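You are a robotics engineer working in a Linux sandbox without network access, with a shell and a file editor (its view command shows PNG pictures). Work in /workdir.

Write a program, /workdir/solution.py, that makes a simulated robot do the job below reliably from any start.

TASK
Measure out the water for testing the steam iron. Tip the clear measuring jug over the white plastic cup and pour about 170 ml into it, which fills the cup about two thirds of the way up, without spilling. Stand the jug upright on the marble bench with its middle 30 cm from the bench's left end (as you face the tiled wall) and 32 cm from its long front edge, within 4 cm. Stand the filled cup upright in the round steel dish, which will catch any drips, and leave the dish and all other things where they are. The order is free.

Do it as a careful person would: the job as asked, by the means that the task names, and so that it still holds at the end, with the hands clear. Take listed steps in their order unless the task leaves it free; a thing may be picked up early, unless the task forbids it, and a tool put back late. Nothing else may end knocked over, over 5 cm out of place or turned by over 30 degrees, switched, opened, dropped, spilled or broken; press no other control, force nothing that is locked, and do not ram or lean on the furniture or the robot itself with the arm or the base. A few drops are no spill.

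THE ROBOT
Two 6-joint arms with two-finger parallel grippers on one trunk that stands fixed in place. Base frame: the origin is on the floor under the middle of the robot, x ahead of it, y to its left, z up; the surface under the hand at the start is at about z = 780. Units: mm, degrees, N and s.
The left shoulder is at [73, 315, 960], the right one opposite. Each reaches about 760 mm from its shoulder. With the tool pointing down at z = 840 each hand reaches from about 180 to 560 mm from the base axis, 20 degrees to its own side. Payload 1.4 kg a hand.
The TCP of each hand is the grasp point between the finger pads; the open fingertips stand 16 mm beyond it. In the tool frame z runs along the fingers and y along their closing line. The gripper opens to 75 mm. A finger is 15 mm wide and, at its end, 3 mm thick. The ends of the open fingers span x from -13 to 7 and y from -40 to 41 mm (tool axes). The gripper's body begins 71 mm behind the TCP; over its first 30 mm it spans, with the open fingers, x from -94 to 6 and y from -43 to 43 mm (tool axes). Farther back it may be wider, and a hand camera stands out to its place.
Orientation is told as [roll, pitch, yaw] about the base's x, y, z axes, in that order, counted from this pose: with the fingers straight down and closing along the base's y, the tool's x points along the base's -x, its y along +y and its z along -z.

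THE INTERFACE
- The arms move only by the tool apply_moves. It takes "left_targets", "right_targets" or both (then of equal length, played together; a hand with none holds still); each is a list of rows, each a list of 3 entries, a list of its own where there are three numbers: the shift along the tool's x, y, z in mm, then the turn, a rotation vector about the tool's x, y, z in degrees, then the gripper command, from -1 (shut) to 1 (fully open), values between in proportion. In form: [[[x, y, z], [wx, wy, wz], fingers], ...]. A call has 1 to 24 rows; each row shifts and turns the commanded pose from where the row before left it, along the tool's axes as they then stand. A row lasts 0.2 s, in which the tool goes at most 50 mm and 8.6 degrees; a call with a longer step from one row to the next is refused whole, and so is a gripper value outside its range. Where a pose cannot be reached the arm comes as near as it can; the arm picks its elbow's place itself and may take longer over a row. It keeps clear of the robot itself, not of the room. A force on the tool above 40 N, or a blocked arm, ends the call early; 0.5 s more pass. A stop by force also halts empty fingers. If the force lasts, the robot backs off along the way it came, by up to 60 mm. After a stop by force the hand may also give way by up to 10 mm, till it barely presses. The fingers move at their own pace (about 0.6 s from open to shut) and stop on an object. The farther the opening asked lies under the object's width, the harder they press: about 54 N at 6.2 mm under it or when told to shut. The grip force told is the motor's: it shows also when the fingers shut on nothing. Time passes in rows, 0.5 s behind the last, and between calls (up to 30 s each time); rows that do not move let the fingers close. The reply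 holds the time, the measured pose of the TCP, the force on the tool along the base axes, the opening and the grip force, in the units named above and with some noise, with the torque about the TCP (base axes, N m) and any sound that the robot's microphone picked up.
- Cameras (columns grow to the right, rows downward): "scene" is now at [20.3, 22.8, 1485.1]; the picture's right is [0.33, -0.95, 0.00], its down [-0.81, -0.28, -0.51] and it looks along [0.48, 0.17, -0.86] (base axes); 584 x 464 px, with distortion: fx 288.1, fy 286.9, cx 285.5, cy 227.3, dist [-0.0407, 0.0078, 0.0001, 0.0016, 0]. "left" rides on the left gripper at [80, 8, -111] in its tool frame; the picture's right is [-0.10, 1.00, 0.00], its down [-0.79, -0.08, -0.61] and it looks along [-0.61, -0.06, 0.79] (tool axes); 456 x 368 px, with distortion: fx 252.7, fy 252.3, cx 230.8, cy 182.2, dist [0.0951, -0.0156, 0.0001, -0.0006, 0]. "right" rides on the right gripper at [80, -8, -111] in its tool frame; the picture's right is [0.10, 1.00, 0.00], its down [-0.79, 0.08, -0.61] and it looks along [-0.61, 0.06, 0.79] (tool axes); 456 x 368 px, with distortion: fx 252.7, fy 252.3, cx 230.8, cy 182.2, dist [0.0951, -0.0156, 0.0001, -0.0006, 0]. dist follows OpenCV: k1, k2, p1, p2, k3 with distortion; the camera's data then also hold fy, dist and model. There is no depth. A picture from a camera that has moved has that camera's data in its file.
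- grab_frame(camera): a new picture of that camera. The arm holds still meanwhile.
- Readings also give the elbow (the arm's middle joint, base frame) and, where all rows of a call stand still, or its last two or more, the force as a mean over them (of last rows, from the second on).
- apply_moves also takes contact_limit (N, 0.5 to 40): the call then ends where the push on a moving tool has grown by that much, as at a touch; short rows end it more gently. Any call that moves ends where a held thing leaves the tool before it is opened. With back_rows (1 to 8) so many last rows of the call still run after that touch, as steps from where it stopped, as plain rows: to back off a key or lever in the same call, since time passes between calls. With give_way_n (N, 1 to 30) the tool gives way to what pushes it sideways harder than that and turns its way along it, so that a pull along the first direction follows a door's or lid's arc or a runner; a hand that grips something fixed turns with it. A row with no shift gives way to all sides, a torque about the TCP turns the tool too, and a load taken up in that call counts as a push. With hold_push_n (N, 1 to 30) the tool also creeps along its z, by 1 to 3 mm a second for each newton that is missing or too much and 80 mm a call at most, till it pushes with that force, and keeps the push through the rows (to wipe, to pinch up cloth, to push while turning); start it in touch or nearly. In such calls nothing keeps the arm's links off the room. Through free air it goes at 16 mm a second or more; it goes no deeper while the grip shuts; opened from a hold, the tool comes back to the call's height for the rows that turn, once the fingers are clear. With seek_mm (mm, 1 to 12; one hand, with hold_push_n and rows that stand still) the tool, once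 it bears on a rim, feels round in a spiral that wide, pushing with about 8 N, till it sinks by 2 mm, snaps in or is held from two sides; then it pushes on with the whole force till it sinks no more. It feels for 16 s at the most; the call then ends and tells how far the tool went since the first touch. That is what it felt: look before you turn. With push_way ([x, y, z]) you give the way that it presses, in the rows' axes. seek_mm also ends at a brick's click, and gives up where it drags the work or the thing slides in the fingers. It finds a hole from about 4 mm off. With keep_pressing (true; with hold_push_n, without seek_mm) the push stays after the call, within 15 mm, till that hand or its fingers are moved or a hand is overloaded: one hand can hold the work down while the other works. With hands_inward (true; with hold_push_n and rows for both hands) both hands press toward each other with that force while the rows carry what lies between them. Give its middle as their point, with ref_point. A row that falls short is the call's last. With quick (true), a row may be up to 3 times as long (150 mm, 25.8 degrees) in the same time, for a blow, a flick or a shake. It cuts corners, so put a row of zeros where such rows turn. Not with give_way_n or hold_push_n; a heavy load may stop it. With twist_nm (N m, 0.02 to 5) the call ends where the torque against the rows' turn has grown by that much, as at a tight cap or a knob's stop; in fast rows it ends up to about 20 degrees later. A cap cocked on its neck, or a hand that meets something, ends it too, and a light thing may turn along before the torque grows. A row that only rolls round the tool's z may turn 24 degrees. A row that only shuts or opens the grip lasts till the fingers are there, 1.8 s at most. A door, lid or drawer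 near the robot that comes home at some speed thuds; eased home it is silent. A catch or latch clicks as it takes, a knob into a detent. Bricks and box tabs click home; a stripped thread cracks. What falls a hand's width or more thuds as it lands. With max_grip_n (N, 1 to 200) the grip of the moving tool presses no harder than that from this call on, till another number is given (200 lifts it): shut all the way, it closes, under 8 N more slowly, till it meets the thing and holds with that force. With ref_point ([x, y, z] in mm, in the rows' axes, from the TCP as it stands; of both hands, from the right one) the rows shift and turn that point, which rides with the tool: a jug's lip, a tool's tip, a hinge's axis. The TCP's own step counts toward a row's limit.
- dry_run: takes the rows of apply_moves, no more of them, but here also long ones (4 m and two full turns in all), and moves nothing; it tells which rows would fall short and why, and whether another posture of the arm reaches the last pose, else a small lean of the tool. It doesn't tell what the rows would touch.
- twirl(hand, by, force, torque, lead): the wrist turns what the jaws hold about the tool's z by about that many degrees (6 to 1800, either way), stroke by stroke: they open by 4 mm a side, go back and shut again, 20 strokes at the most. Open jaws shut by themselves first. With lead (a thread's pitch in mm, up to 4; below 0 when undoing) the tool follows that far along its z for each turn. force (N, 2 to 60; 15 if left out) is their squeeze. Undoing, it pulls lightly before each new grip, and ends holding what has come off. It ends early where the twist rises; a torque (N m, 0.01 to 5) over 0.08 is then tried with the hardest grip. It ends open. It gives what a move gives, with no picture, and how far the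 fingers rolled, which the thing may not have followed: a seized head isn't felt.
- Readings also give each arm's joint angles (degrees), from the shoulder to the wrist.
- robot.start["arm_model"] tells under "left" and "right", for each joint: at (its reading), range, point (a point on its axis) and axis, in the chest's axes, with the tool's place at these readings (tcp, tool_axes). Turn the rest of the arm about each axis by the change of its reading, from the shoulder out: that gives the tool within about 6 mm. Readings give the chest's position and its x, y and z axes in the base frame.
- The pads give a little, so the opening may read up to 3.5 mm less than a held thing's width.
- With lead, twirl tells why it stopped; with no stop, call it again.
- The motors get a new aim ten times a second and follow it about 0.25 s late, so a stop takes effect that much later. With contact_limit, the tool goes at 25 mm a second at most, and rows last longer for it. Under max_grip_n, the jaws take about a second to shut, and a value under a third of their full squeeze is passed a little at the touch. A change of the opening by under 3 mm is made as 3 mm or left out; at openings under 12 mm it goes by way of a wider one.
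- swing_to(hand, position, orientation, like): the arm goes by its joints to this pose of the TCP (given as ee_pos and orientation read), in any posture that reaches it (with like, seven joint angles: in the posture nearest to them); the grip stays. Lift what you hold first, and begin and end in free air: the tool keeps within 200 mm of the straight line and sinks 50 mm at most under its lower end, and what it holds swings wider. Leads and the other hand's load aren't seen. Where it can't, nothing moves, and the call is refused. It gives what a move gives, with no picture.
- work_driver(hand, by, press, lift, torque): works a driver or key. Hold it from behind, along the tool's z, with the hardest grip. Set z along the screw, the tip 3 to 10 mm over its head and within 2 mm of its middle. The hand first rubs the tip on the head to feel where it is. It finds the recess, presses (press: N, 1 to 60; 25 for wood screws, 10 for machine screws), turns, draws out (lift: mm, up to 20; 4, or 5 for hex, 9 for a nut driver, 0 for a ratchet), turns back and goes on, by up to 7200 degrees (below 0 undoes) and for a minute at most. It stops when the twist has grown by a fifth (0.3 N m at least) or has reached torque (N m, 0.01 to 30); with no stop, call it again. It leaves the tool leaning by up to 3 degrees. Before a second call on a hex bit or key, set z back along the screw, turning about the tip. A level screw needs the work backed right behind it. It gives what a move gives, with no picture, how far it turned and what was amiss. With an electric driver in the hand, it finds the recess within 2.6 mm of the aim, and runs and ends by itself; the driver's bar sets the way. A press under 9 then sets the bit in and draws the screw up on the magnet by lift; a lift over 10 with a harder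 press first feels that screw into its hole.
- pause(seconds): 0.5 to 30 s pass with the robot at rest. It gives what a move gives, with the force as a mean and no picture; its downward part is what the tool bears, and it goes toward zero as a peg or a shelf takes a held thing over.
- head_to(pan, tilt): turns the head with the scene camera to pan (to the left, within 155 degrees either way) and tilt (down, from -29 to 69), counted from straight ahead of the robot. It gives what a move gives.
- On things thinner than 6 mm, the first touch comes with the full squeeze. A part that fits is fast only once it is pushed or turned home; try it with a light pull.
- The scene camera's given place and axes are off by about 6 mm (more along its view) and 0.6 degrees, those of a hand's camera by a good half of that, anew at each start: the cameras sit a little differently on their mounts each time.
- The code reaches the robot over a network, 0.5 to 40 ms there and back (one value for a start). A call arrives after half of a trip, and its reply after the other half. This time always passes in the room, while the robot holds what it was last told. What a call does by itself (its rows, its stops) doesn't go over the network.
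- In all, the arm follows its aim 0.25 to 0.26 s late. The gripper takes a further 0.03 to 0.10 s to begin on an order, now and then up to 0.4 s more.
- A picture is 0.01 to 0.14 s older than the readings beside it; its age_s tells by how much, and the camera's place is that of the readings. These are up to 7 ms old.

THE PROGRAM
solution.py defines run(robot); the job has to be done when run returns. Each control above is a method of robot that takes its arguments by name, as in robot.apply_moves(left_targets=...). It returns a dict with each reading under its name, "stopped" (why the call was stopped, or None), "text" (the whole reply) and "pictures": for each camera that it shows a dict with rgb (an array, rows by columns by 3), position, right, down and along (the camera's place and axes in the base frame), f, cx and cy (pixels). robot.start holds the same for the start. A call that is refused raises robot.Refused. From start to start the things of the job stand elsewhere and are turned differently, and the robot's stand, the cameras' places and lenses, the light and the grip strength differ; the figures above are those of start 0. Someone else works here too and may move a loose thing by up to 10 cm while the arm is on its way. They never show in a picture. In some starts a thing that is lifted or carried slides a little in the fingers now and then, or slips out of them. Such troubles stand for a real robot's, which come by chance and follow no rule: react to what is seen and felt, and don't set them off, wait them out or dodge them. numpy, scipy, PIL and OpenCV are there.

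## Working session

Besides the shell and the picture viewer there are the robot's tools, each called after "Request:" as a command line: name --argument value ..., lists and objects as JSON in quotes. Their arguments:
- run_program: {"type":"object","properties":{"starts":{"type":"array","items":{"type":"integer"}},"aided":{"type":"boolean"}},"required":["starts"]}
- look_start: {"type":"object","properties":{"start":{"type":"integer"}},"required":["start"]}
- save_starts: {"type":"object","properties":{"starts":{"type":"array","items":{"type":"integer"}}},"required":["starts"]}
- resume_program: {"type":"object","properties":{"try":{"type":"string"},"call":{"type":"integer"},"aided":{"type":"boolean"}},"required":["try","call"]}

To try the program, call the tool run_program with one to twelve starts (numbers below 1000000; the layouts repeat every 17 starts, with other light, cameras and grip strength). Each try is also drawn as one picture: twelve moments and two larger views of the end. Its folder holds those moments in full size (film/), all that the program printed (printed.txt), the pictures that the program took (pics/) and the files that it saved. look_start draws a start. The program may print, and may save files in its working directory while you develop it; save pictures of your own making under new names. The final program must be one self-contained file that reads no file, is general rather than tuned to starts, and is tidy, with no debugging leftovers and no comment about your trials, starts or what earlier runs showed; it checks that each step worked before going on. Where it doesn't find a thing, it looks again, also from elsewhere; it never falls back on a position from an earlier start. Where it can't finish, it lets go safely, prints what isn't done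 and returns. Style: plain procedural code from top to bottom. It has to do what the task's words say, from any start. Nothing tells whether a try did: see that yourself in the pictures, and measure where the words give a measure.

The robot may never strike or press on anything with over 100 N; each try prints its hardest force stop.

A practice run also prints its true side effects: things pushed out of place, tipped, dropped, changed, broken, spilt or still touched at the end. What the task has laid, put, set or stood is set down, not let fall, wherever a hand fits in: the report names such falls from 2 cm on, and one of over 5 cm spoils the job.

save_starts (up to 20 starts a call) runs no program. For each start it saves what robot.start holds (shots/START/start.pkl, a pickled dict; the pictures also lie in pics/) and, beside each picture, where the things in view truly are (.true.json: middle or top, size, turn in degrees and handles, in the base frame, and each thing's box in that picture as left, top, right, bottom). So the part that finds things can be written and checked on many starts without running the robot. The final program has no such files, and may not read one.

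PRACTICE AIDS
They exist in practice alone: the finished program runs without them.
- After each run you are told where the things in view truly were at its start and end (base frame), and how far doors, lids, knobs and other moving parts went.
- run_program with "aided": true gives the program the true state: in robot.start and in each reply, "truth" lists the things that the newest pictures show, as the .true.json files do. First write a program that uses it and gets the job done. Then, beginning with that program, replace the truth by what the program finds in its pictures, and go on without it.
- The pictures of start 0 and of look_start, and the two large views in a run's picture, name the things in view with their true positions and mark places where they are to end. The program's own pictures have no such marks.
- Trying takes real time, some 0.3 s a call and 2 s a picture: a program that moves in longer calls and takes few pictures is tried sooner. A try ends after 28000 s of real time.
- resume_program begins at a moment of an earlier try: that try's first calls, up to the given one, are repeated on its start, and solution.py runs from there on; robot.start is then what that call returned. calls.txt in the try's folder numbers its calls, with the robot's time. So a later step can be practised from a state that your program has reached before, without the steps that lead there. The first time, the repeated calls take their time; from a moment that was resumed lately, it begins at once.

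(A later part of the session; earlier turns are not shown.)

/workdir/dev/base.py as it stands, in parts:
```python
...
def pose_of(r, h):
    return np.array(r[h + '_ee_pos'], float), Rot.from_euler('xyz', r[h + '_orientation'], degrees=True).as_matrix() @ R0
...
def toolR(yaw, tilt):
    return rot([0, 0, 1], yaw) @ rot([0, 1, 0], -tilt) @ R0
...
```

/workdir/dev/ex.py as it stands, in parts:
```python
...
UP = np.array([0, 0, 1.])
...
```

```bash
cd /workdir; grep -h -i -B1 -A1 "block" runs/*/printed.txt | cut -c1-330 | head -60; tail -5 runs/014_start8/calls.txt
```

```text
   # 10 {'name': 'measuring jug', 'centre': [531.0, 259.0, 857.0], 'yaw': 98.0, 'tilt': 6, 'foot_top_z': [776.0, 937.0], 'handles': [[521.0, 338.0, 862.0]]}
68.2 left at [484.7 339.2 854.9] err [-30.4   2.2  -1.2] [-0.6  2.  -2.2] w 9.7 55.6 F [-0.3, 0.2, 0.4] [-0.09, -0.37, -0.14] m 34 stopped in row 24 (left hand): the arm was blocked; the commanded pose is now the measured one
   # 11 {'name': 'measuring jug', 'centre': [500.0, 260.0, 855.0], 'yaw': 100.0, 'tilt': 2, 'foot_top_z': [778.0, 931.0], 'handles': [[487.0, 339.0, 864.0]]}
--
42.5 left at [547.2 349.8 910.7] err [-28.5   5.2 -58.8] [ 2.6 13.   0.8] w 9.7 56.2 F [-0.4, -1.1, -4.4] [0.69, 0.1, 0.06] m 52 
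44.1 left at [527.7 353.7 878.6] err [-48.    9.1 -90.9] [ 4.5 20.8  1. ] w 9.7 55.9 F [0.6, 0.1, -3.1] [0.42, 0.09, 0.03] m 48 stopped in row 3 (left hand): the arm was blocked; the commanded pose is now the measured one
      {'stops so far': 1, 'stopped in row 3 (left hand)': 'the arm was blocked; the commanded pose is now the measured one'}
45.8 left at [530.3 352.8 876.3] err [-45.4   8.2 -78.2] [ 4.3 18.2  0.7] w 9.7 56.1 F [0.4, -0.5, 0.3] [0.23, 0.04, -0.02] m 45 
--
24 z 877 pos 81.2 rot 15.3 dq [-0.1 -3.3 -2.3 -8.9 -1.  -3.3] F [0.8, 0.3, -9.5] T [0.72, 0.12, -0.06] 
25 z 868 pos 96.6 rot 18.7 dq [ -0.2  -3.5  -2.6 -11.6  -1.6  -4. ] F [0.0, 0.6, -1.5] T [-0.03, 0.09, -0.06] stopped in row 1 (left hand): the arm was blocked;
after [502.4, 346.4, 867.5] [16.1, -67.2, -6.0]
13 25.2 s apply_moves
14 26.3 s apply_moves
15 27.4 s apply_moves
16 28.6 s apply_moves
17 30.2 s apply_moves
```

```bash
cd /workdir; for i in 8 9 10 11; do echo "== e$i"; cat dev/e$i.py; done; cut -c1-250 runs/009_start8/printed.txt | tail -40
```

```text
== e8
def run(robot):
    x = X(robot)
    for h in ('left', 'right'):
        p, R = x.cmd[h]
        x.go(h, p + [0, 0, 100], R, quiet=True)
    h = 'right'
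    def rep(tag):
        q, Q = pose_of(x.r, h); p, R = x.cmd[h]
        dq = ik(h, p, R)[0] - ik(h, q, Q)[0]
        return '%s pos %.1f rot %.1f dq %s F %s %s' % (tag, np.linalg.norm(p - q), np.degrees(Rot.from_matrix(R @ Q.T).magnitude()), dq, x.r[h + '_contact_force'], (x.r['stopped'] or '')[:60])
    for th, yaw, P, dz, drot in ((50, 0, [470, -420], 4, 0), (35, 0, [470, -420], 4, 0), (50, 0, [470, -420], 0, 1), (45, 50, [470, -420], 4, 0), (50, 0, [470, -420], 2, -1)):
        R = toolR(yaw, th)
        x.go(h, P + [900], R, -1, quiet=True)
        x.go(h, P + [790], R, -1, quiet=True)
        out = []
        if drot: x.go(h, P + [755], R, -1, step=5, quiet=True)
        for i in range(36):
            p, Q = x.cmd[h]
            x.go(h, p - UP * dz, rot(np.cross(UP, hd(yaw)), drot) @ Q, quiet=True)
            out.append(rep(str(i)))
            if x.r['stopped'] or abs(x.r[h + '_contact_force'][2]) > 32: break
        print(th, yaw, dz, drot); print('\n'.join(out[-3:]))
        if x.r['stopped']: x.cmd[h] = pose_of(x.r, h)
        x.go(h, P + [900], R, -1, quiet=True)
        x.go(h, P + [900], R, -1)
== e9
def run(robot):
    x = X(robot); h = 'left'
    G, R, t, head = side_grasp(x)
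    def rep(tag):
        q, Q = pose_of(x.r, h); p, R = x.cmd[h]
        dq = ik(h, p, R)[0] - ik(h, q, Q)[0]
        return '%s z %.0f pos %.1f rot %.1f dq %s F %s T %s %s' % (tag, q[2], np.linalg.norm(p - q), np.degrees(Rot.from_matrix(R @ Q.T).magnitude()), dq, x.r[h + '_contact_force'], x.r[h + '_torque'], (x.r['stopped'] or '')[:50])
    ax = np.cross(UP, hd(t))
    for name, dp, dr, n, rest in (('lift', UP * 4 + hd(t) * 1, rot(ax, -0.6), 26, 2), ('lift0', UP * 4 + hd(t) * 1, rot(ax, -0.6), 26, 0), ('liftfast', UP * 20 + hd(t) * 5, rot(ax, -3), 5, 2), ('yaw', UP * 0, rot(UP, 2), 10, 2)):
        out = []
        for i in range(n):
            p, Q = x.cmd[h]
            x.go(h, p + dp, dr @ Q, quiet=True, rest=rest)
            out.append(rep(str(i)))
            if x.r['stopped']: break
        print(name); print('\n'.join(out[-6:]))
        if x.r['stopped']:
            x.r = robot.pause(seconds=1)
            print('after', x.r['left_ee_pos'], x.r['left_orientation'])
            x.cmd[h] = pose_of(x.r, h)
        if name != 'liftfast':
            x.go(h, G, R, step=4)
== e10
def run(robot):
    x = X(robot); h = 'left'
    G, R, t, head = side_grasp(x)
    def rep(tag):
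        q, Q = pose_of(x.r, h); p, R = x.cmd[h]
        dq = ik(h, p, R)[0] - ik(h, q, Q)[0]
        return '%s t%.1f z %.0f pos %.1f rot %.1f dq %s Fz %s %s' % (tag, x.r['clock'], q[2], np.linalg.norm(p - q), np.degrees(Rot.from_matrix(R @ Q.T).magnitude()), dq, x.r[h + '_contact_force'][2], (x.r['stopped'] or '')[:20])
    ax = np.cross(UP, hd(t))
    def lift():
        x.go(h, G + UP * 110 + hd(t) * 25, rot(ax, -6) @ R, step=5, quiet=True)
        print(rep('lift'))
    def recover():
        if x.r['stopped']:
            x.r = robot.pause(seconds=1)
            x.cmd[h] = pose_of(x.r, h)
        x.go(h, G, R, step=5, quiet=True)
        x.go(h, G, R, 0, rest=4, quiet=True)
        x.cmd[h] = pose_of(x.r, h)
        x.go(h, G, R, quiet=True)
        x.go(h, G, R, -1, rest=5, quiet=True)
    for name, rest in (('pitchstep', 6), ('slowpitch', 6), ('slowpitch', 0), ('up', 6)):
        lift()
        c = x.cmd[h]
        print(name, rest)
        for i in range(1, 9):
            if name == 'pitchstep':
                x.go(h, c[0], rot(ax, -i) @ c[1], turn=8.5, rest=rest, quiet=True); print(rep(i))
                if x.r['stopped']: break
                x.go(h, *c, turn=1, quiet=True)
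            elif name == 'up':
                x.go(h, c[0] + UP * 6 * i, c[1], step=50, rest=rest, quiet=True); print(rep(i))
                if x.r['stopped']: break
                x.go(h, *c, step=6, quiet=True)
            else:
                x.go(h, c[0] + UP * 3 * i, rot(ax, -2.5 * i) @ c[1], turn=0.5, rest=rest, quiet=True); print(rep(i))
            if x.r['stopped']: print(rep('back')); break
        recover()
== e11
def run(robot):
    x = X(robot); h = 'left'
    G, R, t, head = side_grasp(x)
    ax = np.cross(UP, hd(t))
    def lift():
        x.go(h, G + UP * 100 + hd(t) * 25, rot(ax, -9) @ R, step=5, quiet=True)
    def recover():
        if x.r['stopped']:
            x.r = robot.pause(seconds=1)
            x.cmd[h] = pose_of(x.r, h)
        x.go(h, G, R, step=5, quiet=True)
        x.go(h, G, R, 0, rest=4, quiet=True)
        x.cmd[h] = pose_of(x.r, h)
        x.go(h, G, R, quiet=True)
        x.go(h, G, R, -1, rest=5, quiet=True)
    I = np.eye(3)
    tests = [('still', 0 * UP, I), ('z1', UP, I), ('z3', UP * 3, I), ('z8', UP * 8, I), ('z20', UP * 20, I), ('side3', ax * 3, I), ('side20', ax * 20, I), ('fwd3', hd(t) * 3, I), ('fwd20', hd(t) * 20, I), ('roll1', 0 * UP, rot(hd(t), 1)), ('roll4', 0 * UP, rot(hd(t), 4))]
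    for name, dp, dR in tests:
        lift()
        c = x.cmd[h]; out = []
        if x.r['stopped']: print('lift blocked'); recover(); continue
        for i in range(10):
            q0, Q0 = pose_of(x.r, h)
            if i % 2 == 0: x.go(h, c[0] + dp, dR @ c[1], step=5, turn=1, rest=1, quiet=True)
            else: x.go(h, *c, step=5, turn=1, rest=1, quiet=True)
            q, Q = pose_of(x.r, h)
            if x.r['stopped']: out.append('BLOCK'); break
            out.append('%.1f/%.1f/e%.0f/F%.0f' % (np.linalg.norm(q - q0), np.degrees(Rot.from_matrix(Q @ Q0.T).magnitude()), np.linalg.norm(x.cmd[h][0] - q), np.linalg.norm(x.r['left_contact_force'])))
        print(name, ' '.join(out))
        recover()
33.9 left at [484.3 340.8 905. ] err [-32.2   5.6 -64.5] [ 2.6 13.   0.3] w 9.7 56.5 F [-0.2, -0.1, -11.1] [0.67, -0.07, 0.03] m 43 
36.0 left at [503.7 343.  913.8] err [-32.5   4.6 -55.7] [ 2.8 11.9  0.4] w 9.7 56.5 F [-4.2, -0.5, -8.4] [0.67, -0.03, 0.04] m 48 
38.1 left at [523.6 347.2 912.5] err [-32.4   5.7 -57. ] [ 2.8 12.   0.7] w 9.7 56.4 F [-5.8, -1.9, -8.4] [0.68, -0.08, 0.12] m 52 
40.2 left at [542.9 349.6 911. ] err [-32.8   5.  -58.5] [ 2.8 12.1  0.7] w 9.7 56.3 F [-4.5, -1.0, -7.0] [0.68, -0.05, 0.12] m 57 
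41.4 left at [545.8 349.9 912.7] err [-29.9   5.3 -56.8] [ 3.  12.5  0.6] w 9.7 56.5 F [-1.7, -0.6, -5.1] [0.66, 0.05, 0.07] m 54 
42.5 left at [547.2 349.8 910.7] err [-28.5   5.2 -58.8] [ 2.6 13.   0.8] w 9.7 56.2 F [-0.4, -1.1, -4.4] [0.69, 0.1, 0.06] m 52 
44.1 left at [527.7 353.7 878.6] err [-48.    9.1 -90.9] [ 4.5 20.8  1. ] w 9.7 55.9 F [0.6, 0.1, -3.1] [0.42, 0.09, 0.03] m 48 stopped in row 3 (left hand): the arm was blocked; the commanded pose is now the measured one
      {'stops so far': 1, 'stopped in row 3 (left hand)': 'the arm was blocked; the commanded pose is now the measured one'}
45.8 left at [530.3 352.8 876.3] err [-45.4   8.2 -78.2] [ 4.3 18.2  0.7] w 9.7 56.1 F [0.4, -0.5, 0.3] [0.23, 0.04, -0.02] m 45 
      {'stops so far': 1}
47.5 left at [533.6 352.  872.6] err [-42.1   7.4 -66.9] [ 3.6 15.7  0.5] w 9.7 55.4 F [-0.1, -1.2, 2.1] [0.12, 0.02, -0.11] m 41 
      {'stops so far': 1}
49.3 left at [536.5 351.2 868.4] err [-39.2   6.6 -56.1] [ 2.9 13.6  0.4] w 9.7 56.2 F [-1.5, 0.2, 2.6] [-0.12, -0.03, -0.12] m 38 
      {'stops so far': 1}
51.0 left at [536.9 350.9 862.2] err [-38.8   6.3 -47.3] [ 2.1 11.6  0.6] w 9.7 55.8 F [-0.4, 0.5, 3.8] [-0.17, -0.08, -0.06] m 34 
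      {'stops so far': 1}
clock: 51.0
left_ee_pos: [536.9, 350.9, 862.2]
left_orientation: [10.9, -67.0, -1.0]
left_contact_force: [-0.4, 0.5, 3.8]
left_mean force: [0.11, 0.16, 3.7]
left_torque: [-0.17, -0.08, -0.06]
left_width: 9.7
left_gripper_force: 55.8
left_joint angles: [-3.7, 24.4, 0.0, 133.8, -45.5, 96.5, -1.9]
left_elbow: [188.7, 307.9, 1200.1]
right_ee_pos: [397.6, -303.2, 981.4]
right_orientation: [-0.5, 0.1, 0.0]
right_contact_force: [0.4, -0.1, -0.4]
right_mean force: [0.2, 0.05, -0.02]
right_torque: [-0.02, -0.03, -0.02]
right_width: 75.0
right_gripper_force: 0.0
right_joint angles: [-0.2, 24.8, 0.0, 74.0, 81.3, 90.5, -0.3]
right_elbow: [191.2, -301.0, 1200.0]
left joints allow a turn about the tool's z of: [110.0, -120.0]
chest position: [0.1, -0.1, 959.9]
chest axes: [[1.0, 0.0, 0.0], [0.0, 1.0, 0.0], [0.0, 0.0, 1.0]]
head pan, tilt: [5.5, 54.2]
stops so far: 1
```

```bash
cd /workdir; for r in 010 011 012 013; do echo "=== $r"; cut -c1-220 runs/${r}_start8/printed.txt | grep -v "^left\|^right\|^chest\|^head" | head -48; done
```

```text
=== 010
50 0 4 0
6 pos 35.3 rot 2.5 dq [ 0.7  6.3  0.  -4.2 -1.8 -0.3] F [-17.6, 2.2, 22.8] 
7 pos 38.7 rot 2.8 dq [ 0.8  7.  -0.1 -4.7 -2.2 -0.5] F [-22.4, 3.6, 27.9] 
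8 pos 45.4 rot 3.5 dq [ 1.2  8.4 -0.2 -5.8 -3.1 -1. ] F [-1.0, -0.2, 1.9] stopped in row 2 (right hand): the force on the tool passed 
20.4 right at [ 467.5 -417.9  890. ] err [ -2.5   2.1 -10. ] [-0.3  0.9 -0.3] w 0.0 0.1 F [-0.2, -0.2, -1.4] [0.01, -0.05, 0.01] m 49 
35 0 4 0
10 pos 49.3 rot 1.3 dq [ 0.4  8.2  1.  -8.1 -0.7 -0.4] F [-17.2, 3.3, 31.0] 
11 pos 49.9 rot 1.1 dq [ 0.4  8.4  1.1 -8.9 -0.8 -0.4] F [-18.7, 2.4, 30.9] 
12 pos 61.1 rot 1.3 dq [  0.5  10.2   1.6 -11.5  -1.1  -0.5] F [-0.3, -1.2, 4.4] stopped in row 2 (right hand): the force on the tool passed 
40.7 right at [ 467.9 -419.9  885.8] err [ -2.1   0.1 -14.2] [ 0.2  0.3 -0.2] w 0.0 0.0 F [0.2, -0.2, -2.1] [-0.02, -0.02, 0.03] m 66 
50 0 0 1
33 pos 44.1 rot 3.5 dq [ 0.8  6.4 -0.2 -3.  -1.5  0.8] F [-3.9, 0.6, 0.7] 
34 pos 45.1 rot 3.7 dq [ 0.7  6.6 -0.4 -2.8 -1.5  0.9] F [-4.5, 1.4, 0.6] 
35 pos 44.5 rot 3.6 dq [ 0.6  6.5 -0.4 -2.9 -1.5  0.9] F [-4.8, 0.8, -0.3] 
89.6 right at [ 470.1 -423.5  938.5] err [ 0.1 -3.5 38.5] [-0.1 -2.2  0.7] w 0.0 0.0 F [4.5, -0.9, 0.5] [0.0, 0.08, 0.01] m 49 
45 50 4 0
25 pos 105.7 rot 9.6 dq [  3.6  13.6   0.6 -12.7  -9.2  -1.4] F [-20.2, -3.2, 28.7] 
26 pos 109.2 rot 10.0 dq [  3.8  14.    0.6 -13.4  -9.7  -1.3] F [-20.7, -3.7, 31.1] 
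27 pos 117.6 rot 12.2 dq [  3.8  14.9   0.9 -16.7 -11.2  -2.7] F [1.2, -1.6, 2.8] stopped in row 3 (right hand): the force on the tool passed 
128.1 right at [ 469.1 -420.8  883.7] err [ -0.9  -0.8 -16.3] [-1.6 -0.7  0.1] w 0.0 0.0 F [0.8, -0.3, -1.8] [0.04, -0.05, 0.0] m 40 
50 0 2 -1
30 pos 104.4 rot 4.3 dq [  1.   25.8  -6.6 -18.7  -2.1   4. ] F [-19.4, 6.2, 31.2] 
31 pos 106.3 rot 4.1 dq [  0.9  27.3  -7.5 -20.4  -2.    4.3] F [-18.7, 6.9, 30.8] 
32 pos 111.1 rot 4.1 dq [  0.9  29.7  -8.7 -22.6  -2.4   4.4] F [-1.1, 0.6, -1.8] stopped in row 2 (right hand): the force on the tool passed 
174.1 right at [ 468.7 -420.1  890.2] err [-1.3 -0.1 -9.8] [ 0.1  0.5 -0.6] w 0.0 0.0 F [0.3, -0.1, -2.1] [0.05, -0.04, 0.0] m 49 
=== 011
15.4 left at [514.3 334.6 852.2] err [-1.3 -0.7  3. ] [-0.2 -0.4  0. ] w 9.7 55.6 F [-3.9, -0.4, 1.4] [-0.1, -0.08, -0.02] m 32 
lift
20 z 869 pos 69.3 rot 12.7 dq [ 0.2 -3.2 -1.7 -7.4 -0.5 -2.1] F [1.6, -0.1, -10.9] T [0.46, -0.04, 0.0] 
21 z 871 pos 71.6 rot 13.3 dq [ 0.1 -3.3 -1.8 -7.6 -0.4 -2.8] F [0.9, 0.2, -10.1] T [0.55, -0.05, -0.01] 
22 z 872 pos 75.2 rot 14.1 dq [ 0.  -3.3 -2.  -8.2 -0.6 -2.8] F [1.4, -1.1, -10.0] T [0.6, -0.05, 0.01] 
23 z 872 pos 78.4 rot 14.8 dq [ 0.2 -3.3 -2.  -8.8 -0.9 -2.9] F [0.9, -0.3, -10.8] T [0.63, -0.03, 0.02] 
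24 z 874 pos 80.9 rot 15.2 dq [ 0.2 -3.4 -2.3 -8.8 -1.1 -3.1] F [0.8, 0.0, -10.1] T [0.67, 0.04, 0.01] 
25 z 876 pos 82.6 rot 15.5 dq [ 0.2 -3.4 -2.3 -9.2 -1.1 -3.1] F [0.8, -0.5, -11.2] T [0.64, -0.02, 0.01] 
51.3 left at [511.1 342.2 852.2] err [-3.6  7.2  0.2] [0.2 0.1 1.2] w 9.7 55.7 F [-4.8, 2.0, 3.5] [-0.17, -0.17, -0.19] m 32 
lift0
20 z 870 pos 71.4 rot 13.3 dq [-0.3 -3.3 -1.7 -7.8 -0.4 -2.6] F [2.3, 0.2, -11.9] T [0.53, -0.14, 0.01] 
21 z 870 pos 75.2 rot 14.0 dq [-0.2 -3.4 -1.8 -8.2 -0.6 -2.5] F [2.6, 1.4, -10.7] T [0.56, 0.03, 0.01] 
22 z 872 pos 77.2 rot 14.5 dq [-0.3 -3.3 -2.  -8.6 -0.6 -3. ] F [2.5, -0.8, -11.7] T [0.61, -0.06, 0.06] 
23 z 875 pos 78.6 rot 14.8 dq [-0.3 -3.2 -2.1 -8.9 -0.5 -2.9] F [3.2, -0.2, -10.8] T [0.66, 0.01, 0.06] 
24 z 877 pos 81.2 rot 15.3 dq [-0.1 -3.3 -2.3 -8.9 -1.  -3.3] F [0.8, 0.3, -9.5] T [0.72, 0.12, -0.06] 
25 z 868 pos 96.6 rot 18.7 dq [ -0.2  -3.5  -2.6 -11.6  -1.6  -4. ] F [0.0, 0.6, -1.5] T [-0.03, 0.09, -0.06] stopped in row 1 (left hand): the arm was blocked;
after [502.4, 346.4, 867.5] [16.1, -67.2, -6.0]
74.2 left at [511.6 338.3 853.1] err [-3.1  3.3  1.1] [-0.1 -0.1  0.8] w 9.5 56.5 F [-5.2, 2.3, 1.8] [-0.06, -0.01, -0.1] m 32 
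liftfast
0 z 855 pos 18.6 rot 2.8 dq [-0.3 -1.5 -0.5 -0.7 -0.2  0.3] F [1.7, 0.8, -7.0] T [0.18, -0.19, 0.17] 
1 z 862 pos 32.6 rot 5.7 dq [-0.  -1.9 -0.6 -3.  -0.2 -0.8] F [4.4, 1.4, -6.9] T [0.28, 0.07, 0.09] 
2 z 868 pos 47.7 rot 8.6 dq [ 0.1 -2.8 -1.  -4.3 -0.4 -1.9] F [3.8, -0.5, -11.3] T [0.53, -0.11, -0.02] 
3 z 877 pos 59.1 rot 11.0 dq [-0.  -2.8 -1.6 -6.  -0.2 -2.6] F [3.3, 1.1, -11.6] T [0.66, -0.09, -0.04] 
4 z 888 pos 68.4 rot 12.5 dq [-0.  -2.8 -2.3 -6.8 -0.7 -2.5] F [0.5, -0.8, -10.9] T [0.66, 0.0, 0.05] 
yaw
4 z 895 pos 62.9 rot 13.2 dq [-0.  -1.7 -2.6 -7.1  0.  -3.5] F [-2.6, 1.0, -7.8] T [0.74, 0.07, -0.03] 
5 z 897 pos 60.7 rot 13.4 dq [-0.2 -1.4 -2.6 -7.5  0.6 -3.7] F [-2.2, 1.0, -7.1] T [0.72, 0.12, -0.01] 
6 z 898 pos 59.4 rot 13.4 dq [-0.2 -1.1 -2.6 -7.8  1.  -3.4] F [-3.5, 1.1, -6.8] T [0.66, 0.15, -0.01] 
7 z 900 pos 57.6 rot 13.5 dq [-0.1 -1.1 -2.4 -7.9  0.7 -3.5] F [-3.2, 1.0, -5.8] T [0.62, 0.18, -0.02] 
8 z 898 pos 60.0 rot 13.9 dq [-0.1 -1.3 -2.8 -7.5  1.1 -3.6] F [-4.3, 1.4, -5.9] T [0.65, 0.23, -0.05] 
9 z 900 pos 58.4 rot 13.8 dq [-0.1 -0.9 -3.  -7.5  1.1 -3.6] F [-3.6, 1.3, -6.3] T [0.63, 0.24, -0.05] 
97.7 left at [516.4 342.1 858.5] err [1.7 7.1 6.5] [ 0.6 -1.1  2. ] w 9.7 55.9 F [-1.1, 0.9, 1.0] [0.05, -0.01, 0.18] m 32 
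=== 012
15.4 left at [514.3 334.6 852.2] err [-1.3 -0.7  3. ] [-0.2 -0.4  0. ] w 9.7 55.6 F [-3.9, -0.4, 1.4] [-0.1, -0.08, -0.02] m 32 
lift t21.6 z 892 pos 77.7 rot 14.4 dq [-0.  -3.1 -2.4 -8.2 -1.3 -2.9] Fz -10.7 
pitchstep 6
1 t23.5 z 894 pos 74.5 rot 14.6 dq [-0.  -2.8 -1.6 -9.4 -1.3 -2.8] Fz -8.7 
2 t26.6 z 899 pos 69.3 rot 13.9 dq [-0.1 -2.5 -1.3 -9.3 -1.3 -3. ] Fz -7.5 
3 t30.0 z 902 pos 65.8 rot 13.2 dq [-0.1 -2.2 -1.5 -8.7 -1.4 -3.2] Fz -6.8 
4 t33.6 z 904 pos 63.4 rot 13.2 dq [-0.1 -1.8 -1.2 -9.3 -1.3 -3.3] Fz -5.7 
5 t37.3 z 907 pos 60.4 rot 12.6 dq [-0.  -1.8 -1.1 -8.8 -1.5 -3.3] Fz -4.1 
6 t41.3 z 906 pos 60.8 rot 12.7 dq [-0.1 -1.7 -1.2 -8.9 -1.5 -3.2] Fz -2.8 
7 t45.5 z 906 pos 61.0 rot 13.1 dq [-0.1 -1.6 -1.  -9.6 -1.4 -3.3] Fz -3.7 
8 t50.5 z 874 pos 98.6 rot 20.5 dq [ -0.2  -2.6  -2.2 -14.3  -2.5  -4.7] Fz -2.3 stopped in row 7 (le
lift t65.1 z 907 pos 60.4 rot 10.6 dq [ 0.3 -2.2 -2.5 -5.4 -0.7 -2. ] Fz -11.4 
slowpitch 6
1 t68.0 z 914 pos 55.8 rot 11.0 dq [ 0.3 -1.9 -1.3 -7.2 -0.6 -2.4] Fz -9.4 
2 t70.9 z 917 pos 54.9 rot 11.0 dq [ 0.2 -1.5 -1.5 -7.4 -0.5 -2.6] Fz -7.3 
3 t74.4 z 885 pos 95.7 rot 20.0 dq [  0.2  -2.1  -2.4 -14.3  -1.5  -4.8] Fz -2.9 stopped in row 12 (l
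back t74.4 z 885 pos 95.7 rot 20.0 dq [  0.2  -2.1  -2.4 -14.3  -1.5  -4.8] Fz -2.9 stopped in row 12 (l
lift t89.2 z 906 pos 61.1 rot 10.7 dq [ 0.2 -2.4 -2.6 -5.1 -1.2 -2.3] Fz -10.3 
slowpitch 0
1 t90.9 z 915 pos 54.5 rot 11.0 dq [ 0.1 -1.9 -1.1 -7.3 -0.9 -2.5] Fz -7.4 
2 t93.1 z 887 pos 90.0 rot 18.9 dq [  0.1  -2.5  -1.9 -13.2  -2.1  -4.6] Fz -0.9 stopped in row 6 (le
back t93.1 z 887 pos 90.0 rot 18.9 dq [  0.1  -2.5  -1.9 -13.2  -2.1  -4.6] Fz -0.9 stopped in row 6 (le
lift t108.5 z 897 pos 71.9 rot 12.3 dq [ 0.1 -2.8 -3.2 -5.9 -0.8 -2.2] Fz -11.8 
up 6
1 t110.4 z 902 pos 72.7 rot 12.4 dq [ 0.1 -2.7 -3.4 -5.9 -0.7 -2.2] Fz -11.3 
back t112.1 z 883 pos 90.4 rot 17.3 dq [  0.   -2.3  -3.2 -11.   -1.6  -3.3] Fz -2.0 stopped in row 3 (le
=== 013
15.2 left at [514.2 334.5 852.1] err [-1.2 -1.3  2.6] [-0.3 -0.6 -0.1] w 9.5 56.7 F [-4.2, -1.2, 0.8] [-0.06, -0.2, -0.06] m 31 
still 0.1/0.0/e79/F10 0.1/0.0/e78/F11 0.1/0.0/e78/F10 0.2/0.0/e78/F12 0.1/0.1/e78/F11 0.2/0.0/e78/F11 0.1/0.1/e78/F11 0.1/0.0/e78/F11 0.1/0.1/e78/F10 0.1/0.0/e78/F11
z1 1.3/0.1/e81/F10 0.1/0.0/e80/F12 0.6/0.0/e80/F12 0.5/0.0/e79/F10 0.3/0.0/e80/F11 0.0/0.0/e79/F11 0.3/0.1/e80/F11 0.1/0.0/e79/F11 0.2/0.1/e80/F11 0.1/0.0/e79/F9
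z3 3.0/0.1/e82/F11 0.4/0.1/e80/F9 0.4/0.2/e83/F11 0.4/0.1/e80/F9 0.5/0.1/e82/F12 0.2/0.0/e80/F9 0.4/0.0/e82/F11 0.5/0.1/e80/F9 0.5/0.0/e82/F11 0.4/0.1/e79/F8
z8 8.5/0.1/e84/F11 2.1/0.6/e75/F4 2.4/0.6/e84/F11 2.5/0.6/e75/F5 2.4/0.7/e85/F11 3.6/1.0/e74/F5 2.9/0.9/e84/F11 1.5/0.6/e75/F6 1.1/0.5/e83/F11 2.1/0.6/e74/F5
z20 19.1/0.3/e88/F11 6.8/1.0/e73/F5 6.1/1.2/e88/F11 6.0/1.1/e74/F4 6.5/1.1/e89/F11 7.0/1.1/e73/F4 6.3/1.0/e88/F11 6.9/1.1/e74/F4 7.5/1.2/e89/F12 7.0/1.2/e74/F5
side3 2.3/0.2/e88/F11 0.9/0.0/e88/F11 1.7/0.2/e88/F10 1.1/0.2/e88/F11 1.2/0.2/e88/F11 1.6/0.1/e87/F11 1.9/0.1/e87/F11 1.6/0.2/e87/F12 1.7/0.2/e87/F11 1.8/0.1/e87/F10
side20 19.0/0.8/e87/F11 18.0/1.4/e87/F10 17.9/1.3/e86/F11 17.8/1.3/e86/F9 18.0/1.3/e86/F10 17.1/1.3/e86/F10 17.5/1.3/e86/F10 18.2/1.4/e86/F9 17.9/1.3/e85/F11 17.5/1.3/e85/F10
fwd3 5.2/0.4/e81/F9 0.4/0.0/e80/F10 0.5/0.0/e81/F9 0.3/0.0/e79/F11 0.2/0.0/e80/F10 0.2/0.0/e79/F10 0.6/0.1/e80/F9 0.4/0.0/e79/F10 0.3/0.0/e80/F9 0.4/0.0/e79/F10
fwd20 23.9/1.5/e74/F9 19.0/1.5/e79/F10 18.5/1.4/e74/F8 18.0/1.3/e78/F14 17.7/1.3/e74/F8 17.3/1.3/e79/F10 17.9/1.3/e74/F7 17.9/1.4/e78/F11 18.1/1.3/e74/F8 18.5/1.3/e79/F11
roll1 1.3/1.1/e81/F12 0.7/0.2/e81/F10 0.8/0.4/e81/F8 0.6/0.3/e81/F11 0.2/0.4/e81/F10 0.3/0.3/e81/F10 0.7/0.3/e81/F10 0.6/0.2/e81/F11 0.6/0.5/e81/F9 1.0/0.6/e81/F10
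roll4 1.7/3.4/e81/F11 1.6/2.5/e80/F10 0.6/3.1/e79/F10 1.3/3.3/e80/F9 1.5/3.1/e79/F9 0.2/2.8/e79/F9 0.7/3.1/e79/F10 1.0/2.9/e79/F10 0.9/2.6/e78/F11 1.2/3.0/e77/F13
```

```bash
cd /workdir; cat runs/014_start8/calls.txt | tr '\n' ';'; cat runs/012_start8/calls.txt | tr '\n' ';'; ls runs/014_start8; cat > dev/e13.py <<'EOF'
import os
def run(robot):
    print(os.getcwd(), os.listdir('.'), os.path.exists('/workdir/dev/base.py'))
    r = robot.start
    print(r['text'])
    h = 'left'
    p, R = pose_of(r, h)
    row = [list(map(float, R.T @ UP * 0.8)), [0, -0.8, 0], -1]
    z = [[0, 0, 0], [0, 0, 0], -1]
    r = robot.apply_moves(left_targets=[row, z, z])
    print(r['text'])
EOF
cat dev/base.py dev/ex.py dev/e13.py > solution.py
```

```text
1 1.8 s apply_moves;2 3.5 s apply_moves;3 5.6 s apply_moves;4 7.9 s apply_moves;5 9.0 s apply_moves;6 10.4 s apply_moves;7 13.5 s apply_moves;8 15.4 s apply_moves;9 20.7 s apply_moves;10 21.8 s apply_moves;11 23.0 s apply_moves;12 24.1 s apply_moves;13 25.2 s apply_moves;14 26.3 s apply_moves;15 27.4 s apply_moves;16 28.6 s apply_moves;17 30.2 s apply_moves;1 1.8 s apply_moves;2 3.5 s apply_moves;3 5.6 s apply_moves;4 7.9 s apply_moves;5 9.0 s apply_moves;6 10.3 s apply_moves;7 13.5 s apply_moves;8 15.4 s apply_moves;9 20.7 s apply_moves;10 21.6 s apply_moves;11 23.5 s apply_moves;12 24.7 s apply_moves;13 26.6 s apply_moves;14 28.1 s apply_moves;15 30.0 s apply_moves;16 31.7 s apply_moves;17 33.6 s apply_moves;18 35.4 s apply_moves;19 37.3 s apply_moves;20 39.4 s apply_moves;21 41.3 s apply_moves;22 43.6 s apply_moves;23 45.5 s apply_moves;24 48.1 s apply_moves;25 50.5 s apply_moves;26 52.0 s pause;27 54.3 s apply_moves;28 56.0 s apply_moves;29 57.1 s apply_moves;30 59.1 s apply_moves;31 64.4 s apply_moves;32 65.1 s apply_moves;33 68.0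 s apply_moves;34 70.9 s apply_moves;35 74.4 s apply_moves;36 75.9 s pause;37 78.4 s apply_moves;38 80.1 s apply_moves;39 81.2 s apply_moves;40 83.1 s apply_moves;41 88.5 s apply_moves;42 89.2 s apply_moves;43 90.9 s apply_moves;44 93.1 s apply_moves;45 94.6 s pause;46 97.1 s apply_moves;47 98.8 s apply_moves;48 100.2 s apply_moves;49 102.5 s apply_moves;50 107.8 s apply_moves;51 108.5 s apply_moves;52 110.4 s apply_moves;53 112.1 s apply_moves;54 113.6 s pause;55 116.1 s apply_moves;56 117.8 s apply_moves;57 118.9 s apply_moves;58 121.0 s apply_moves;calls.txt
film
film.png
pics
printed.txt
solution.py
```

Request:
resume_program --try "014_start8" --call 16

```text
start 8: the program ran to its end; ended at 30 s after 1 calls; force stops 0; side effects: water jug is still touched; picture: runs/015_start8/film.png
truly, at the start (base frame, mm): measuring jug middle [527.0, 253.0, 852.0], turned 99.0 degrees; plastic cup middle [451.0, -69.0, 830.0], turned -98.0 degrees; marble bench top top [810.0, 10.0, 780.0], turned -90.0 degrees; screw dish top [444.0, -238.0, 794.0], turned -10.0 degrees; steel parts dish middle [444.0, -238.0, 801.0], turned -10.0 degrees
truly, at the end (base frame, mm): measuring jug middle [510.0, 269.0, 862.0], turned 99.0 degrees; plastic cup middle [451.0, -69.0, 830.0], turned -98.0 degrees; marble bench top top [810.0, 10.0, 780.0], turned -90.0 degrees; screw dish top [444.0, -238.0, 794.0], turned -10.0 degrees; steel parts dish middle [444.0, -238.0, 801.0], turned -10.0 degrees
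/workdir/runs/015_start8 ['.link', 'solution.py', 'printed.txt'] True
clock: 28.6
left_ee_pos: [511.1, 344.4, 895.4]
left_orientation: [12.0, -67.3, -1.9]
left_contact_force: [1.1, -0.5, -5.0]
left_mean force: [1.56, -0.38, -4.63]
left_torque: [0.65, 0.11, 0.07]
left_width: 9.7
left_gripper_force: 55.9
left_joint angles: [-2.6, 13.6, 0.0, 138.8, -40.0, 97.8, -1.8]
left_elbow: [141.9, 304.0, 1217.0]
right_ee_pos: [397.3, -303.0, 980.8]
right_orientation: [-0.5, 0.2, 0.1]
right_contact_force: [-0.1, -0.7, -0.7]
right_mean force: [-0.36, -0.16, -1.16]
right_torque: [0.04, -0.02, 0.02]
right_width: 75.0
right_gripper_force: 0.1
right_joint angles: [-0.2, 24.8, 0.0, 74.1, 81.3, 90.5, -0.2]
right_elbow: [191.0, -300.0, 1200.0]
left joints allow a turn about the tool's z of: [120.0, -110.0]
chest position: [0.2, 0.0, 959.9]
chest axes: [[1.0, 0.0, -0.0001], [0.0, 1.0, -0.0001], [0.0001, 0.0001, 1.0]]
head pan, tilt: [5.5, 54.2]
clock: 30.2
left_ee_pos: [495.3, 347.8, 872.0]
left_orientation: [14.9, -61.8, -4.3]
left_contact_force: [0.2, 0.9, -2.9]
left_mean force: [0.81, -0.48, -3.63]
left_torque: [0.37, 0.0, 0.11]
left_width: 9.7
left_gripper_force: 55.2
left_joint angles: [-2.6, 14.4, 0.0, 139.9, -36.8, 98.8, -3.3]
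left_elbow: [146.1, 303.9, 1216.1]
right_ee_pos: [397.5, -303.2, 980.6]
right_orientation: [-0.5, 0.2, 0.0]
right_contact_force: [0.0, -0.4, -0.4]
right_mean force: [-0.68, -0.5, -1.03]
right_torque: [0.0, 0.0, -0.04]
right_width: 75.0
right_gripper_force: 0.1
right_joint angles: [-0.2, 24.8, 0.0, 74.2, 81.2, 90.5, -0.3]
right_elbow: [191.0, -300.0, 1200.0]
left joints allow a turn about the tool's z of: [110.0, -120.0]
chest position: [0.2, -0.1, 959.9]
chest axes: [[1.0, 0.0, -0.0001], [0.0, 1.0, -0.0001], [0.0001, 0.0001, 1.0]]
head pan, tilt: [5.5, 54.2]
stops so far: 1
stopped in row 3 (left hand): the arm was blocked; the commanded pose is now the measured one
```

```bash
cd /workdir; echo 0 > dev/counter; cat > dev/e13.py <<'EOF'
def run(robot):
    k = int(open('/workdir/dev/counter').read()); open('/workdir/dev/counter', 'w').write(str(k + 1))
    r = robot.start
    h = 'left'
    p, R = pose_of(r, h)
    up = R.T @ UP
    def row(u, w): return [list(map(float, up * u)), [0, -w, 0], -1]
    z = row(0, 0)
    V = [('norest', [row(.8, .8)], {}), ('climit', [row(.8, .8), z, z], dict(contact_limit=40)), ('quick', [row(.8, .8), z, z], dict(quick=True)),
         ('up', [row(.8, 0), z, z], {}), ('rest10', [row(.8, .8)] + [z] * 10, {}), ('twist', [row(.8, .8), z, z], dict(twist_nm=5)),
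         ('give', [row(.8, .8), z, z], dict(give_way_n=30)), ('long', [row(.4, .4)] * 24, {})]
    name, rows, kw = V[k]
    print(name)
    for i in range(14 if len(rows) < 20 else 2):
        r = robot.apply_moves(left_targets=rows, **kw)
        print(i, r['clock'], r['left_ee_pos'], r['left_orientation'], r['left_contact_force'], r['left_joint angles'], r['stopped'] or '')
        if r['stopped']: break
EOF
cat dev/base.py dev/ex.py dev/e13.py > solution.py
```

```text
(no output)
```

Request:
resume_program --try "014_start8" --call 16

```text
start 8: the program ran to its end; ended at 30 s after 1 calls; force stops 0; side effects: water jug is still touched; picture: runs/016_start8/film.png
truly, at the start (base frame, mm): measuring jug middle [527.0, 253.0, 852.0], turned 99.0 degrees; plastic cup middle [451.0, -69.0, 830.0], turned -98.0 degrees; marble bench top top [810.0, 10.0, 780.0], turned -90.0 degrees; screw dish top [444.0, -238.0, 794.0], turned -10.0 degrees; steel parts dish middle [444.0, -238.0, 801.0], turned -10.0 degrees
truly, at the end (base frame, mm): measuring jug middle [510.0, 269.0, 862.0], turned 99.0 degrees; plastic cup middle [451.0, -69.0, 830.0], turned -98.0 degrees; marble bench top top [810.0, 10.0, 780.0], turned -90.0 degrees; screw dish top [444.0, -238.0, 794.0], turned -10.0 degrees; steel parts dish middle [444.0, -238.0, 801.0], turned -10.0 degrees
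norest
0 29.8 [495.4, 347.8, 872.0] [14.9, -61.8, -4.3] [0.2, 0.8, -2.9] [-2.6, 14.4, 0.0, 139.9, -36.8, 98.8, -3.3] stopped in row 1 (left hand): the arm was blocked; the commanded pose is now the measured one
```

Request:
resume_program --try "014_start8" --call 16

```text
start 8: the program ran to its end; ended at 30 s after 1 calls; force stops 0; side effects: water jug is still touched; picture: runs/017_start8/film.png
truly, at the start (base frame, mm): measuring jug middle [527.0, 253.0, 852.0], turned 99.0 degrees; plastic cup middle [451.0, -69.0, 830.0], turned -98.0 degrees; marble bench top top [810.0, 10.0, 780.0], turned -90.0 degrees; screw dish top [444.0, -238.0, 794.0], turned -10.0 degrees; steel parts dish middle [444.0, -238.0, 801.0], turned -10.0 degrees
truly, at the end (base frame, mm): measuring jug middle [510.0, 269.0, 862.0], turned 99.0 degrees; plastic cup middle [451.0, -69.0, 830.0], turned -98.0 degrees; marble bench top top [810.0, 10.0, 780.0], turned -90.0 degrees; screw dish top [444.0, -238.0, 794.0], turned -10.0 degrees; steel parts dish middle [444.0, -238.0, 801.0], turned -10.0 degrees
climit
0 30.2 [495.3, 347.8, 872.0] [14.9, -61.8, -4.3] [0.2, 0.9, -2.9] [-2.6, 14.4, 0.0, 139.9, -36.8, 98.8, -3.3] stopped in row 3 (left hand): the arm was blocked; the commanded pose is now the measured one
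```

Request:
resume_program --try "014_start8" --call 16

```text
start 8: the program ran to its end; ended at 30 s after 1 calls; force stops 0; side effects: water jug is still touched; picture: runs/018_start8/film.png
truly, at the start (base frame, mm): measuring jug middle [527.0, 253.0, 852.0], turned 99.0 degrees; plastic cup middle [451.0, -69.0, 830.0], turned -98.0 degrees; marble bench top top [810.0, 10.0, 780.0], turned -90.0 degrees; screw dish top [444.0, -238.0, 794.0], turned -10.0 degrees; steel parts dish middle [444.0, -238.0, 801.0], turned -10.0 degrees
truly, at the end (base frame, mm): measuring jug middle [510.0, 269.0, 862.0], turned 99.0 degrees; plastic cup middle [451.0, -69.0, 830.0], turned -98.0 degrees; marble bench top top [810.0, 10.0, 780.0], turned -90.0 degrees; screw dish top [444.0, -238.0, 794.0], turned -10.0 degrees; steel parts dish middle [444.0, -238.0, 801.0], turned -10.0 degrees
quick
0 30.2 [495.3, 347.8, 872.0] [14.9, -61.8, -4.3] [0.2, 0.9, -2.9] [-2.6, 14.4, 0.0, 139.9, -36.8, 98.8, -3.3] stopped in row 3 (left hand): the arm was blocked; the commanded pose is now the measured one
```

Request:
resume_program --try "014_start8" --call 16

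```text
start 8: the program ran to its end; ended at 44 s after 14 calls; force stops 0; side effects: water jug is still touched; picture: runs/019_start8/film.png
truly, at the start (base frame, mm): measuring jug middle [527.0, 253.0, 852.0], turned 99.0 degrees; plastic cup middle [451.0, -69.0, 830.0], turned -98.0 degrees; marble bench top top [810.0, 10.0, 780.0], turned -90.0 degrees; screw dish top [444.0, -238.0, 794.0], turned -10.0 degrees; steel parts dish middle [444.0, -238.0, 801.0], turned -10.0 degrees
truly, at the end (base frame, mm): measuring jug middle [522.0, 265.0, 886.0], turned 99.0 degrees; plastic cup middle [451.0, -69.0, 830.0], turned -98.0 degrees; marble bench top top [810.0, 10.0, 780.0], turned -90.0 degrees; screw dish top [444.0, -238.0, 794.0], turned -10.0 degrees; steel parts dish middle [444.0, -238.0, 801.0], turned -10.0 degrees
up
0 29.7 [511.0, 344.3, 895.4] [12.0, -67.3, -1.9] [2.3, 0.1, -6.1] [-2.6, 13.6, 0.0, 138.8, -40.0, 97.8, -1.8] 
1 30.8 [511.0, 344.3, 895.3] [12.0, -67.2, -1.9] [1.1, -0.6, -6.7] [-2.6, 13.6, 0.0, 138.8, -40.0, 97.8, -1.8] 
2 31.9 [510.7, 345.2, 895.4] [12.0, -67.2, -1.9] [-0.3, -0.4, -7.7] [-2.7, 13.6, 0.0, 138.8, -40.0, 97.8, -1.8] 
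3 33.0 [510.7, 345.0, 895.5] [12.0, -67.2, -1.9] [0.2, -0.3, -7.0] [-2.7, 13.6, 0.0, 138.8, -40.0, 97.8, -1.8] 
4 34.1 [510.7, 344.9, 895.6] [12.0, -67.2, -1.9] [0.6, -0.9, -8.3] [-2.7, 13.6, 0.0, 138.8, -39.9, 97.8, -1.8] 
5 35.3 [510.8, 344.6, 895.7] [12.0, -67.2, -2.0] [1.7, 0.7, -9.4] [-2.6, 13.6, 0.0, 138.8, -39.9, 97.8, -1.8] 
6 36.4 [510.8, 345.0, 895.8] [12.0, -67.2, -1.9] [2.6, -0.7, -9.9] [-2.7, 13.6, 0.0, 138.8, -39.9, 97.8, -1.8] 
7 37.5 [510.6, 344.9, 895.8] [12.0, -67.2, -2.0] [3.4, 0.3, -10.4] [-2.6, 13.5, 0.0, 138.8, -39.8, 97.8, -1.8] 
8 38.6 [510.6, 344.9, 895.8] [12.0, -67.2, -2.0] [3.9, -0.8, -10.1] [-2.6, 13.5, 0.0, 138.8, -39.8, 97.8, -1.8] 
9 39.7 [510.3, 344.6, 896.0] [12.0, -67.1, -2.0] [3.4, 0.6, -9.5] [-2.6, 13.3, 0.0, 138.8, -39.6, 97.8, -1.8] 
10 40.9 [509.6, 345.1, 896.0] [12.0, -66.9, -1.9] [3.2, -1.7, -9.8] [-2.7, 13.2, 0.0, 138.8, -39.2, 97.8, -1.8] 
11 42.0 [509.6, 344.7, 896.2] [12.0, -66.9, -1.9] [5.9, 0.1, -12.2] [-2.6, 13.2, 0.0, 138.8, -39.2, 97.8, -1.8] 
12 43.1 [509.0, 344.6, 897.2] [12.0, -66.9, -1.9] [2.7, 0.5, -10.2] [-2.7, 12.9, 0.0, 138.8, -38.9, 97.8, -1.8] 
13 44.2 [509.1, 344.7, 897.9] [12.0, -66.9, -1.9] [2.4, -0.3, -10.9] [-2.7, 12.7, 0.0, 138.8, -38.7, 97.8, -1.8]
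```

Request:
resume_program --try "014_start8" --call 16

```text
start 8: the program ran to its end; ended at 32 s after 1 calls; force stops 0; side effects: water jug is still touched; picture: runs/020_start8/film.png
truly, at the start (base frame, mm): measuring jug middle [527.0, 253.0, 852.0], turned 99.0 degrees; plastic cup middle [451.0, -69.0, 830.0], turned -98.0 degrees; marble bench top top [810.0, 10.0, 780.0], turned -90.0 degrees; screw dish top [444.0, -238.0, 794.0], turned -10.0 degrees; steel parts dish middle [444.0, -238.0, 801.0], turned -10.0 degrees
truly, at the end (base frame, mm): measuring jug middle [510.0, 270.0, 862.0], turned 99.0 degrees; plastic cup middle [451.0, -69.0, 830.0], turned -98.0 degrees; marble bench top top [810.0, 10.0, 780.0], turned -90.0 degrees; screw dish top [444.0, -238.0, 794.0], turned -10.0 degrees; steel parts dish middle [444.0, -238.0, 801.0], turned -10.0 degrees
rest10
0 31.8 [495.6, 348.0, 872.3] [14.9, -61.9, -4.3] [-0.2, 0.9, -2.5] [-2.6, 14.4, 0.0, 139.9, -36.9, 98.8, -3.3] stopped in row 11 (left hand): the arm was blocked; the commanded pose is now the measured one
```

Request:
resume_program --try "014_start8" --call 16

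```text
start 8: the program ran to its end; ended at 30 s after 1 calls; force stops 0; side effects: water jug is still touched; picture: runs/021_start8/film.png
truly, at the start (base frame, mm): measuring jug middle [527.0, 253.0, 852.0], turned 99.0 degrees; plastic cup middle [451.0, -69.0, 830.0], turned -98.0 degrees; marble bench top top [810.0, 10.0, 780.0], turned -90.0 degrees; screw dish top [444.0, -238.0, 794.0], turned -10.0 degrees; steel parts dish middle [444.0, -238.0, 801.0], turned -10.0 degrees
truly, at the end (base frame, mm): measuring jug middle [510.0, 269.0, 862.0], turned 99.0 degrees; plastic cup middle [451.0, -69.0, 830.0], turned -98.0 degrees; marble bench top top [810.0, 10.0, 780.0], turned -90.0 degrees; screw dish top [444.0, -238.0, 794.0], turned -10.0 degrees; steel parts dish middle [444.0, -238.0, 801.0], turned -10.0 degrees
twist
0 30.2 [495.3, 347.8, 872.0] [14.9, -61.8, -4.3] [0.2, 0.9, -2.9] [-2.6, 14.4, 0.0, 139.9, -36.8, 98.8, -3.3] stopped in row 3 (left hand): the arm was blocked; the commanded pose is now the measured one
```

```bash
cd /workdir; echo 0 > dev/counter; cat > dev/e13.py <<'EOF'
def run(robot):
    k = int(open('/workdir/dev/counter').read()); open('/workdir/dev/counter', 'w').write(str(k + 1))
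    r = robot.start
    h = 'left'
    p, R = pose_of(r, h)
    up = R.T @ UP
    if k == 1: up = toolR(9, 76).T @ UP
    def row(u, w): return [list(map(float, up * u)), [0, -w, 0], -1]
    z = row(0, 0)
    V = [('tiny', [row(.1, .1), z, z], {}), ('down', [row(-.5, 0), z, z], {})]
    name, rows, kw = V[k]
    print(name)
    out = []
    for i in range(60):
        r = robot.apply_moves(left_targets=rows, **kw)
        out.append(' '.join(map(str, (i, r['left_ee_pos'], r['left_orientation'], r['left_mean force'], r['left_torque'], r['left_joint angles'][1:5], (r['stopped'] or '')[:12]))))
        if r['stopped']: break
    print('\n'.join(out[-16:]))
EOF
cat dev/base.py dev/ex.py dev/e13.py > solution.py
```

```text
(no output)
```

Request:
resume_program --try "014_start8" --call 16

```text
start 8: the program ran to its end; ended at 31 s after 2 calls; force stops 0; side effects: water jug is still touched; picture: runs/022_start8/film.png
truly, at the start (base frame, mm): measuring jug middle [527.0, 253.0, 852.0], turned 99.0 degrees; plastic cup middle [451.0, -69.0, 830.0], turned -98.0 degrees; marble bench top top [810.0, 10.0, 780.0], turned -90.0 degrees; screw dish top [444.0, -238.0, 794.0], turned -10.0 degrees; steel parts dish middle [444.0, -238.0, 801.0], turned -10.0 degrees
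truly, at the end (base frame, mm): measuring jug middle [509.0, 269.0, 862.0], turned 99.0 degrees; plastic cup middle [451.0, -69.0, 830.0], turned -98.0 degrees; marble bench top top [810.0, 10.0, 780.0], turned -90.0 degrees; screw dish top [444.0, -238.0, 794.0], turned -10.0 degrees; steel parts dish middle [444.0, -238.0, 801.0], turned -10.0 degrees
tiny
0 [511.0, 344.4, 895.3] [12.0, -67.2, -1.9] [1.31, -0.23, -5.02] [0.62, 0.15, 0.04] [13.6, 0.0, 138.8, -40.0] 
1 [495.4, 347.6, 871.6] [14.6, -61.2, -4.0] [-0.77, -0.18, -4.76] [0.33, 0.03, 0.04] [14.4, 0.0, 139.3, -35.6] stopped in r
```

Request:
resume_program --try "012_start8" --call 52

```text
start 8: the program ran to its end; ended at 124 s after 12 calls; force stops 0; side effects: water jug is still touched; picture: runs/023_start8/film.png
truly, at the start (base frame, mm): measuring jug middle [527.0, 253.0, 852.0], turned 99.0 degrees; plastic cup middle [451.0, -69.0, 830.0], turned -98.0 degrees; marble bench top top [810.0, 10.0, 780.0], turned -90.0 degrees; screw dish top [444.0, -238.0, 794.0], turned -10.0 degrees; steel parts dish middle [444.0, -238.0, 801.0], turned -10.0 degrees
truly, at the end (base frame, mm): measuring jug middle [519.0, 268.0, 859.0], turned 97.0 degrees; plastic cup middle [451.0, -69.0, 830.0], turned -98.0 degrees; marble bench top top [810.0, 10.0, 780.0], turned -90.0 degrees; screw dish top [444.0, -238.0, 794.0], turned -10.0 degrees; steel parts dish middle [444.0, -238.0, 801.0], turned -10.0 degrees
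down
0 [508.4, 340.5, 902.5] [8.2, -63.9, 1.1] [0.29, -0.3, -10.94] [0.61, 0.05, 0.0] [10.9, 0.0, 136.0, -30.8] 
1 [508.5, 340.5, 902.6] [8.2, -63.9, 1.1] [-0.34, -0.19, -11.04] [0.65, -0.02, 0.06] [10.9, 0.0, 135.9, -30.8] 
2 [508.6, 340.6, 902.7] [8.2, -63.9, 1.1] [-1.47, -0.38, -10.63] [0.66, 0.04, -0.02] [10.9, 0.0, 135.9, -30.9] 
3 [508.7, 340.6, 902.8] [8.2, -64.0, 1.1] [-1.28, -0.3, -10.47] [0.65, 0.04, 0.02] [10.9, 0.0, 135.9, -30.9] 
4 [508.7, 340.6, 902.8] [8.2, -64.0, 1.1] [-1.21, -0.64, -9.55] [0.62, 0.05, 0.03] [10.9, 0.0, 135.9, -30.9] 
5 [508.7, 340.6, 902.8] [8.2, -64.0, 1.1] [-1.38, -0.2, -9.04] [0.64, 0.08, 0.04] [10.9, 0.0, 135.9, -30.9] 
6 [508.8, 340.7, 902.9] [8.2, -64.0, 1.1] [-1.11, -0.53, -9.1] [0.66, 0.07, -0.01] [10.9, 0.0, 135.9, -30.9] 
7 [508.9, 340.7, 902.9] [8.2, -64.0, 1.1] [-1.56, -0.25, -7.89] [0.65, 0.13, 0.01] [10.9, 0.0, 135.9, -30.9] 
8 [508.9, 340.8, 903.0] [8.2, -64.0, 1.1] [-1.23, -0.35, -8.52] [0.63, 0.09, -0.03] [10.9, 0.0, 135.9, -30.9] 
9 [508.9, 340.8, 903.1] [8.2, -64.0, 1.1] [0.98, -0.37, -7.9] [0.63, 0.15, 0.04] [10.9, 0.0, 135.9, -30.9] 
10 [509.0, 340.8, 903.1] [8.3, -64.0, 1.1] [0.19, -0.38, -8.1] [0.66, 0.13, 0.05] [10.9, 0.0, 135.8, -30.9] 
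11 [494.8, 343.9, 882.9] [10.7, -58.9, -0.7] [-0.23, -0.19, -6.79] [0.12, 0.09, 0.03] [11.5, 0.0, 136.3, -27.0] stopped in r
```

```bash
cd /workdir; echo 0 > dev/counter; cat > dev/e13.py <<'EOF'
def run(robot):
    k = int(open('/workdir/dev/counter').read()); open('/workdir/dev/counter', 'w').write(str(k + 1))
    r = robot.start
    h = 'left'
    p, R = pose_of(r, h)
    up = toolR(9, 80.6).T @ UP
    def row(u, w): return [list(map(float, up * u)), [0, -w, 0], -1]
    z = row(0, 0)
    V = [('give', [row(.8, .8), z, z], dict(give_way_n=30)), ('give0', [row(.8, .8)], dict(give_way_n=30)), ('pitchonly', [row(0, .05), z, z], {}), ('down', [row(-.3, 0), z, z], {}), ('pdown', [row(0, -.1), z, z], {})]
    name, rows, kw = V[k]
    print(name)
    out = []
    for i in range(12 if k < 2 else 50):
        r = robot.apply_moves(left_targets=rows, **kw)
        out.append(' '.join(map(str, (i, r['left_ee_pos'], r['left_orientation'], r.get('left_mean force'), r['left_torque'], r['left_joint angles'][1:5], (r['stopped'] or '')[:12]))))
        if r['stopped']: break
    print('\n'.join(out[-12:]))
    if k < 2: print(r['text'][-300:])
EOF
cat dev/base.py dev/ex.py dev/e13.py > solution.py
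```

```text
(no output)
```

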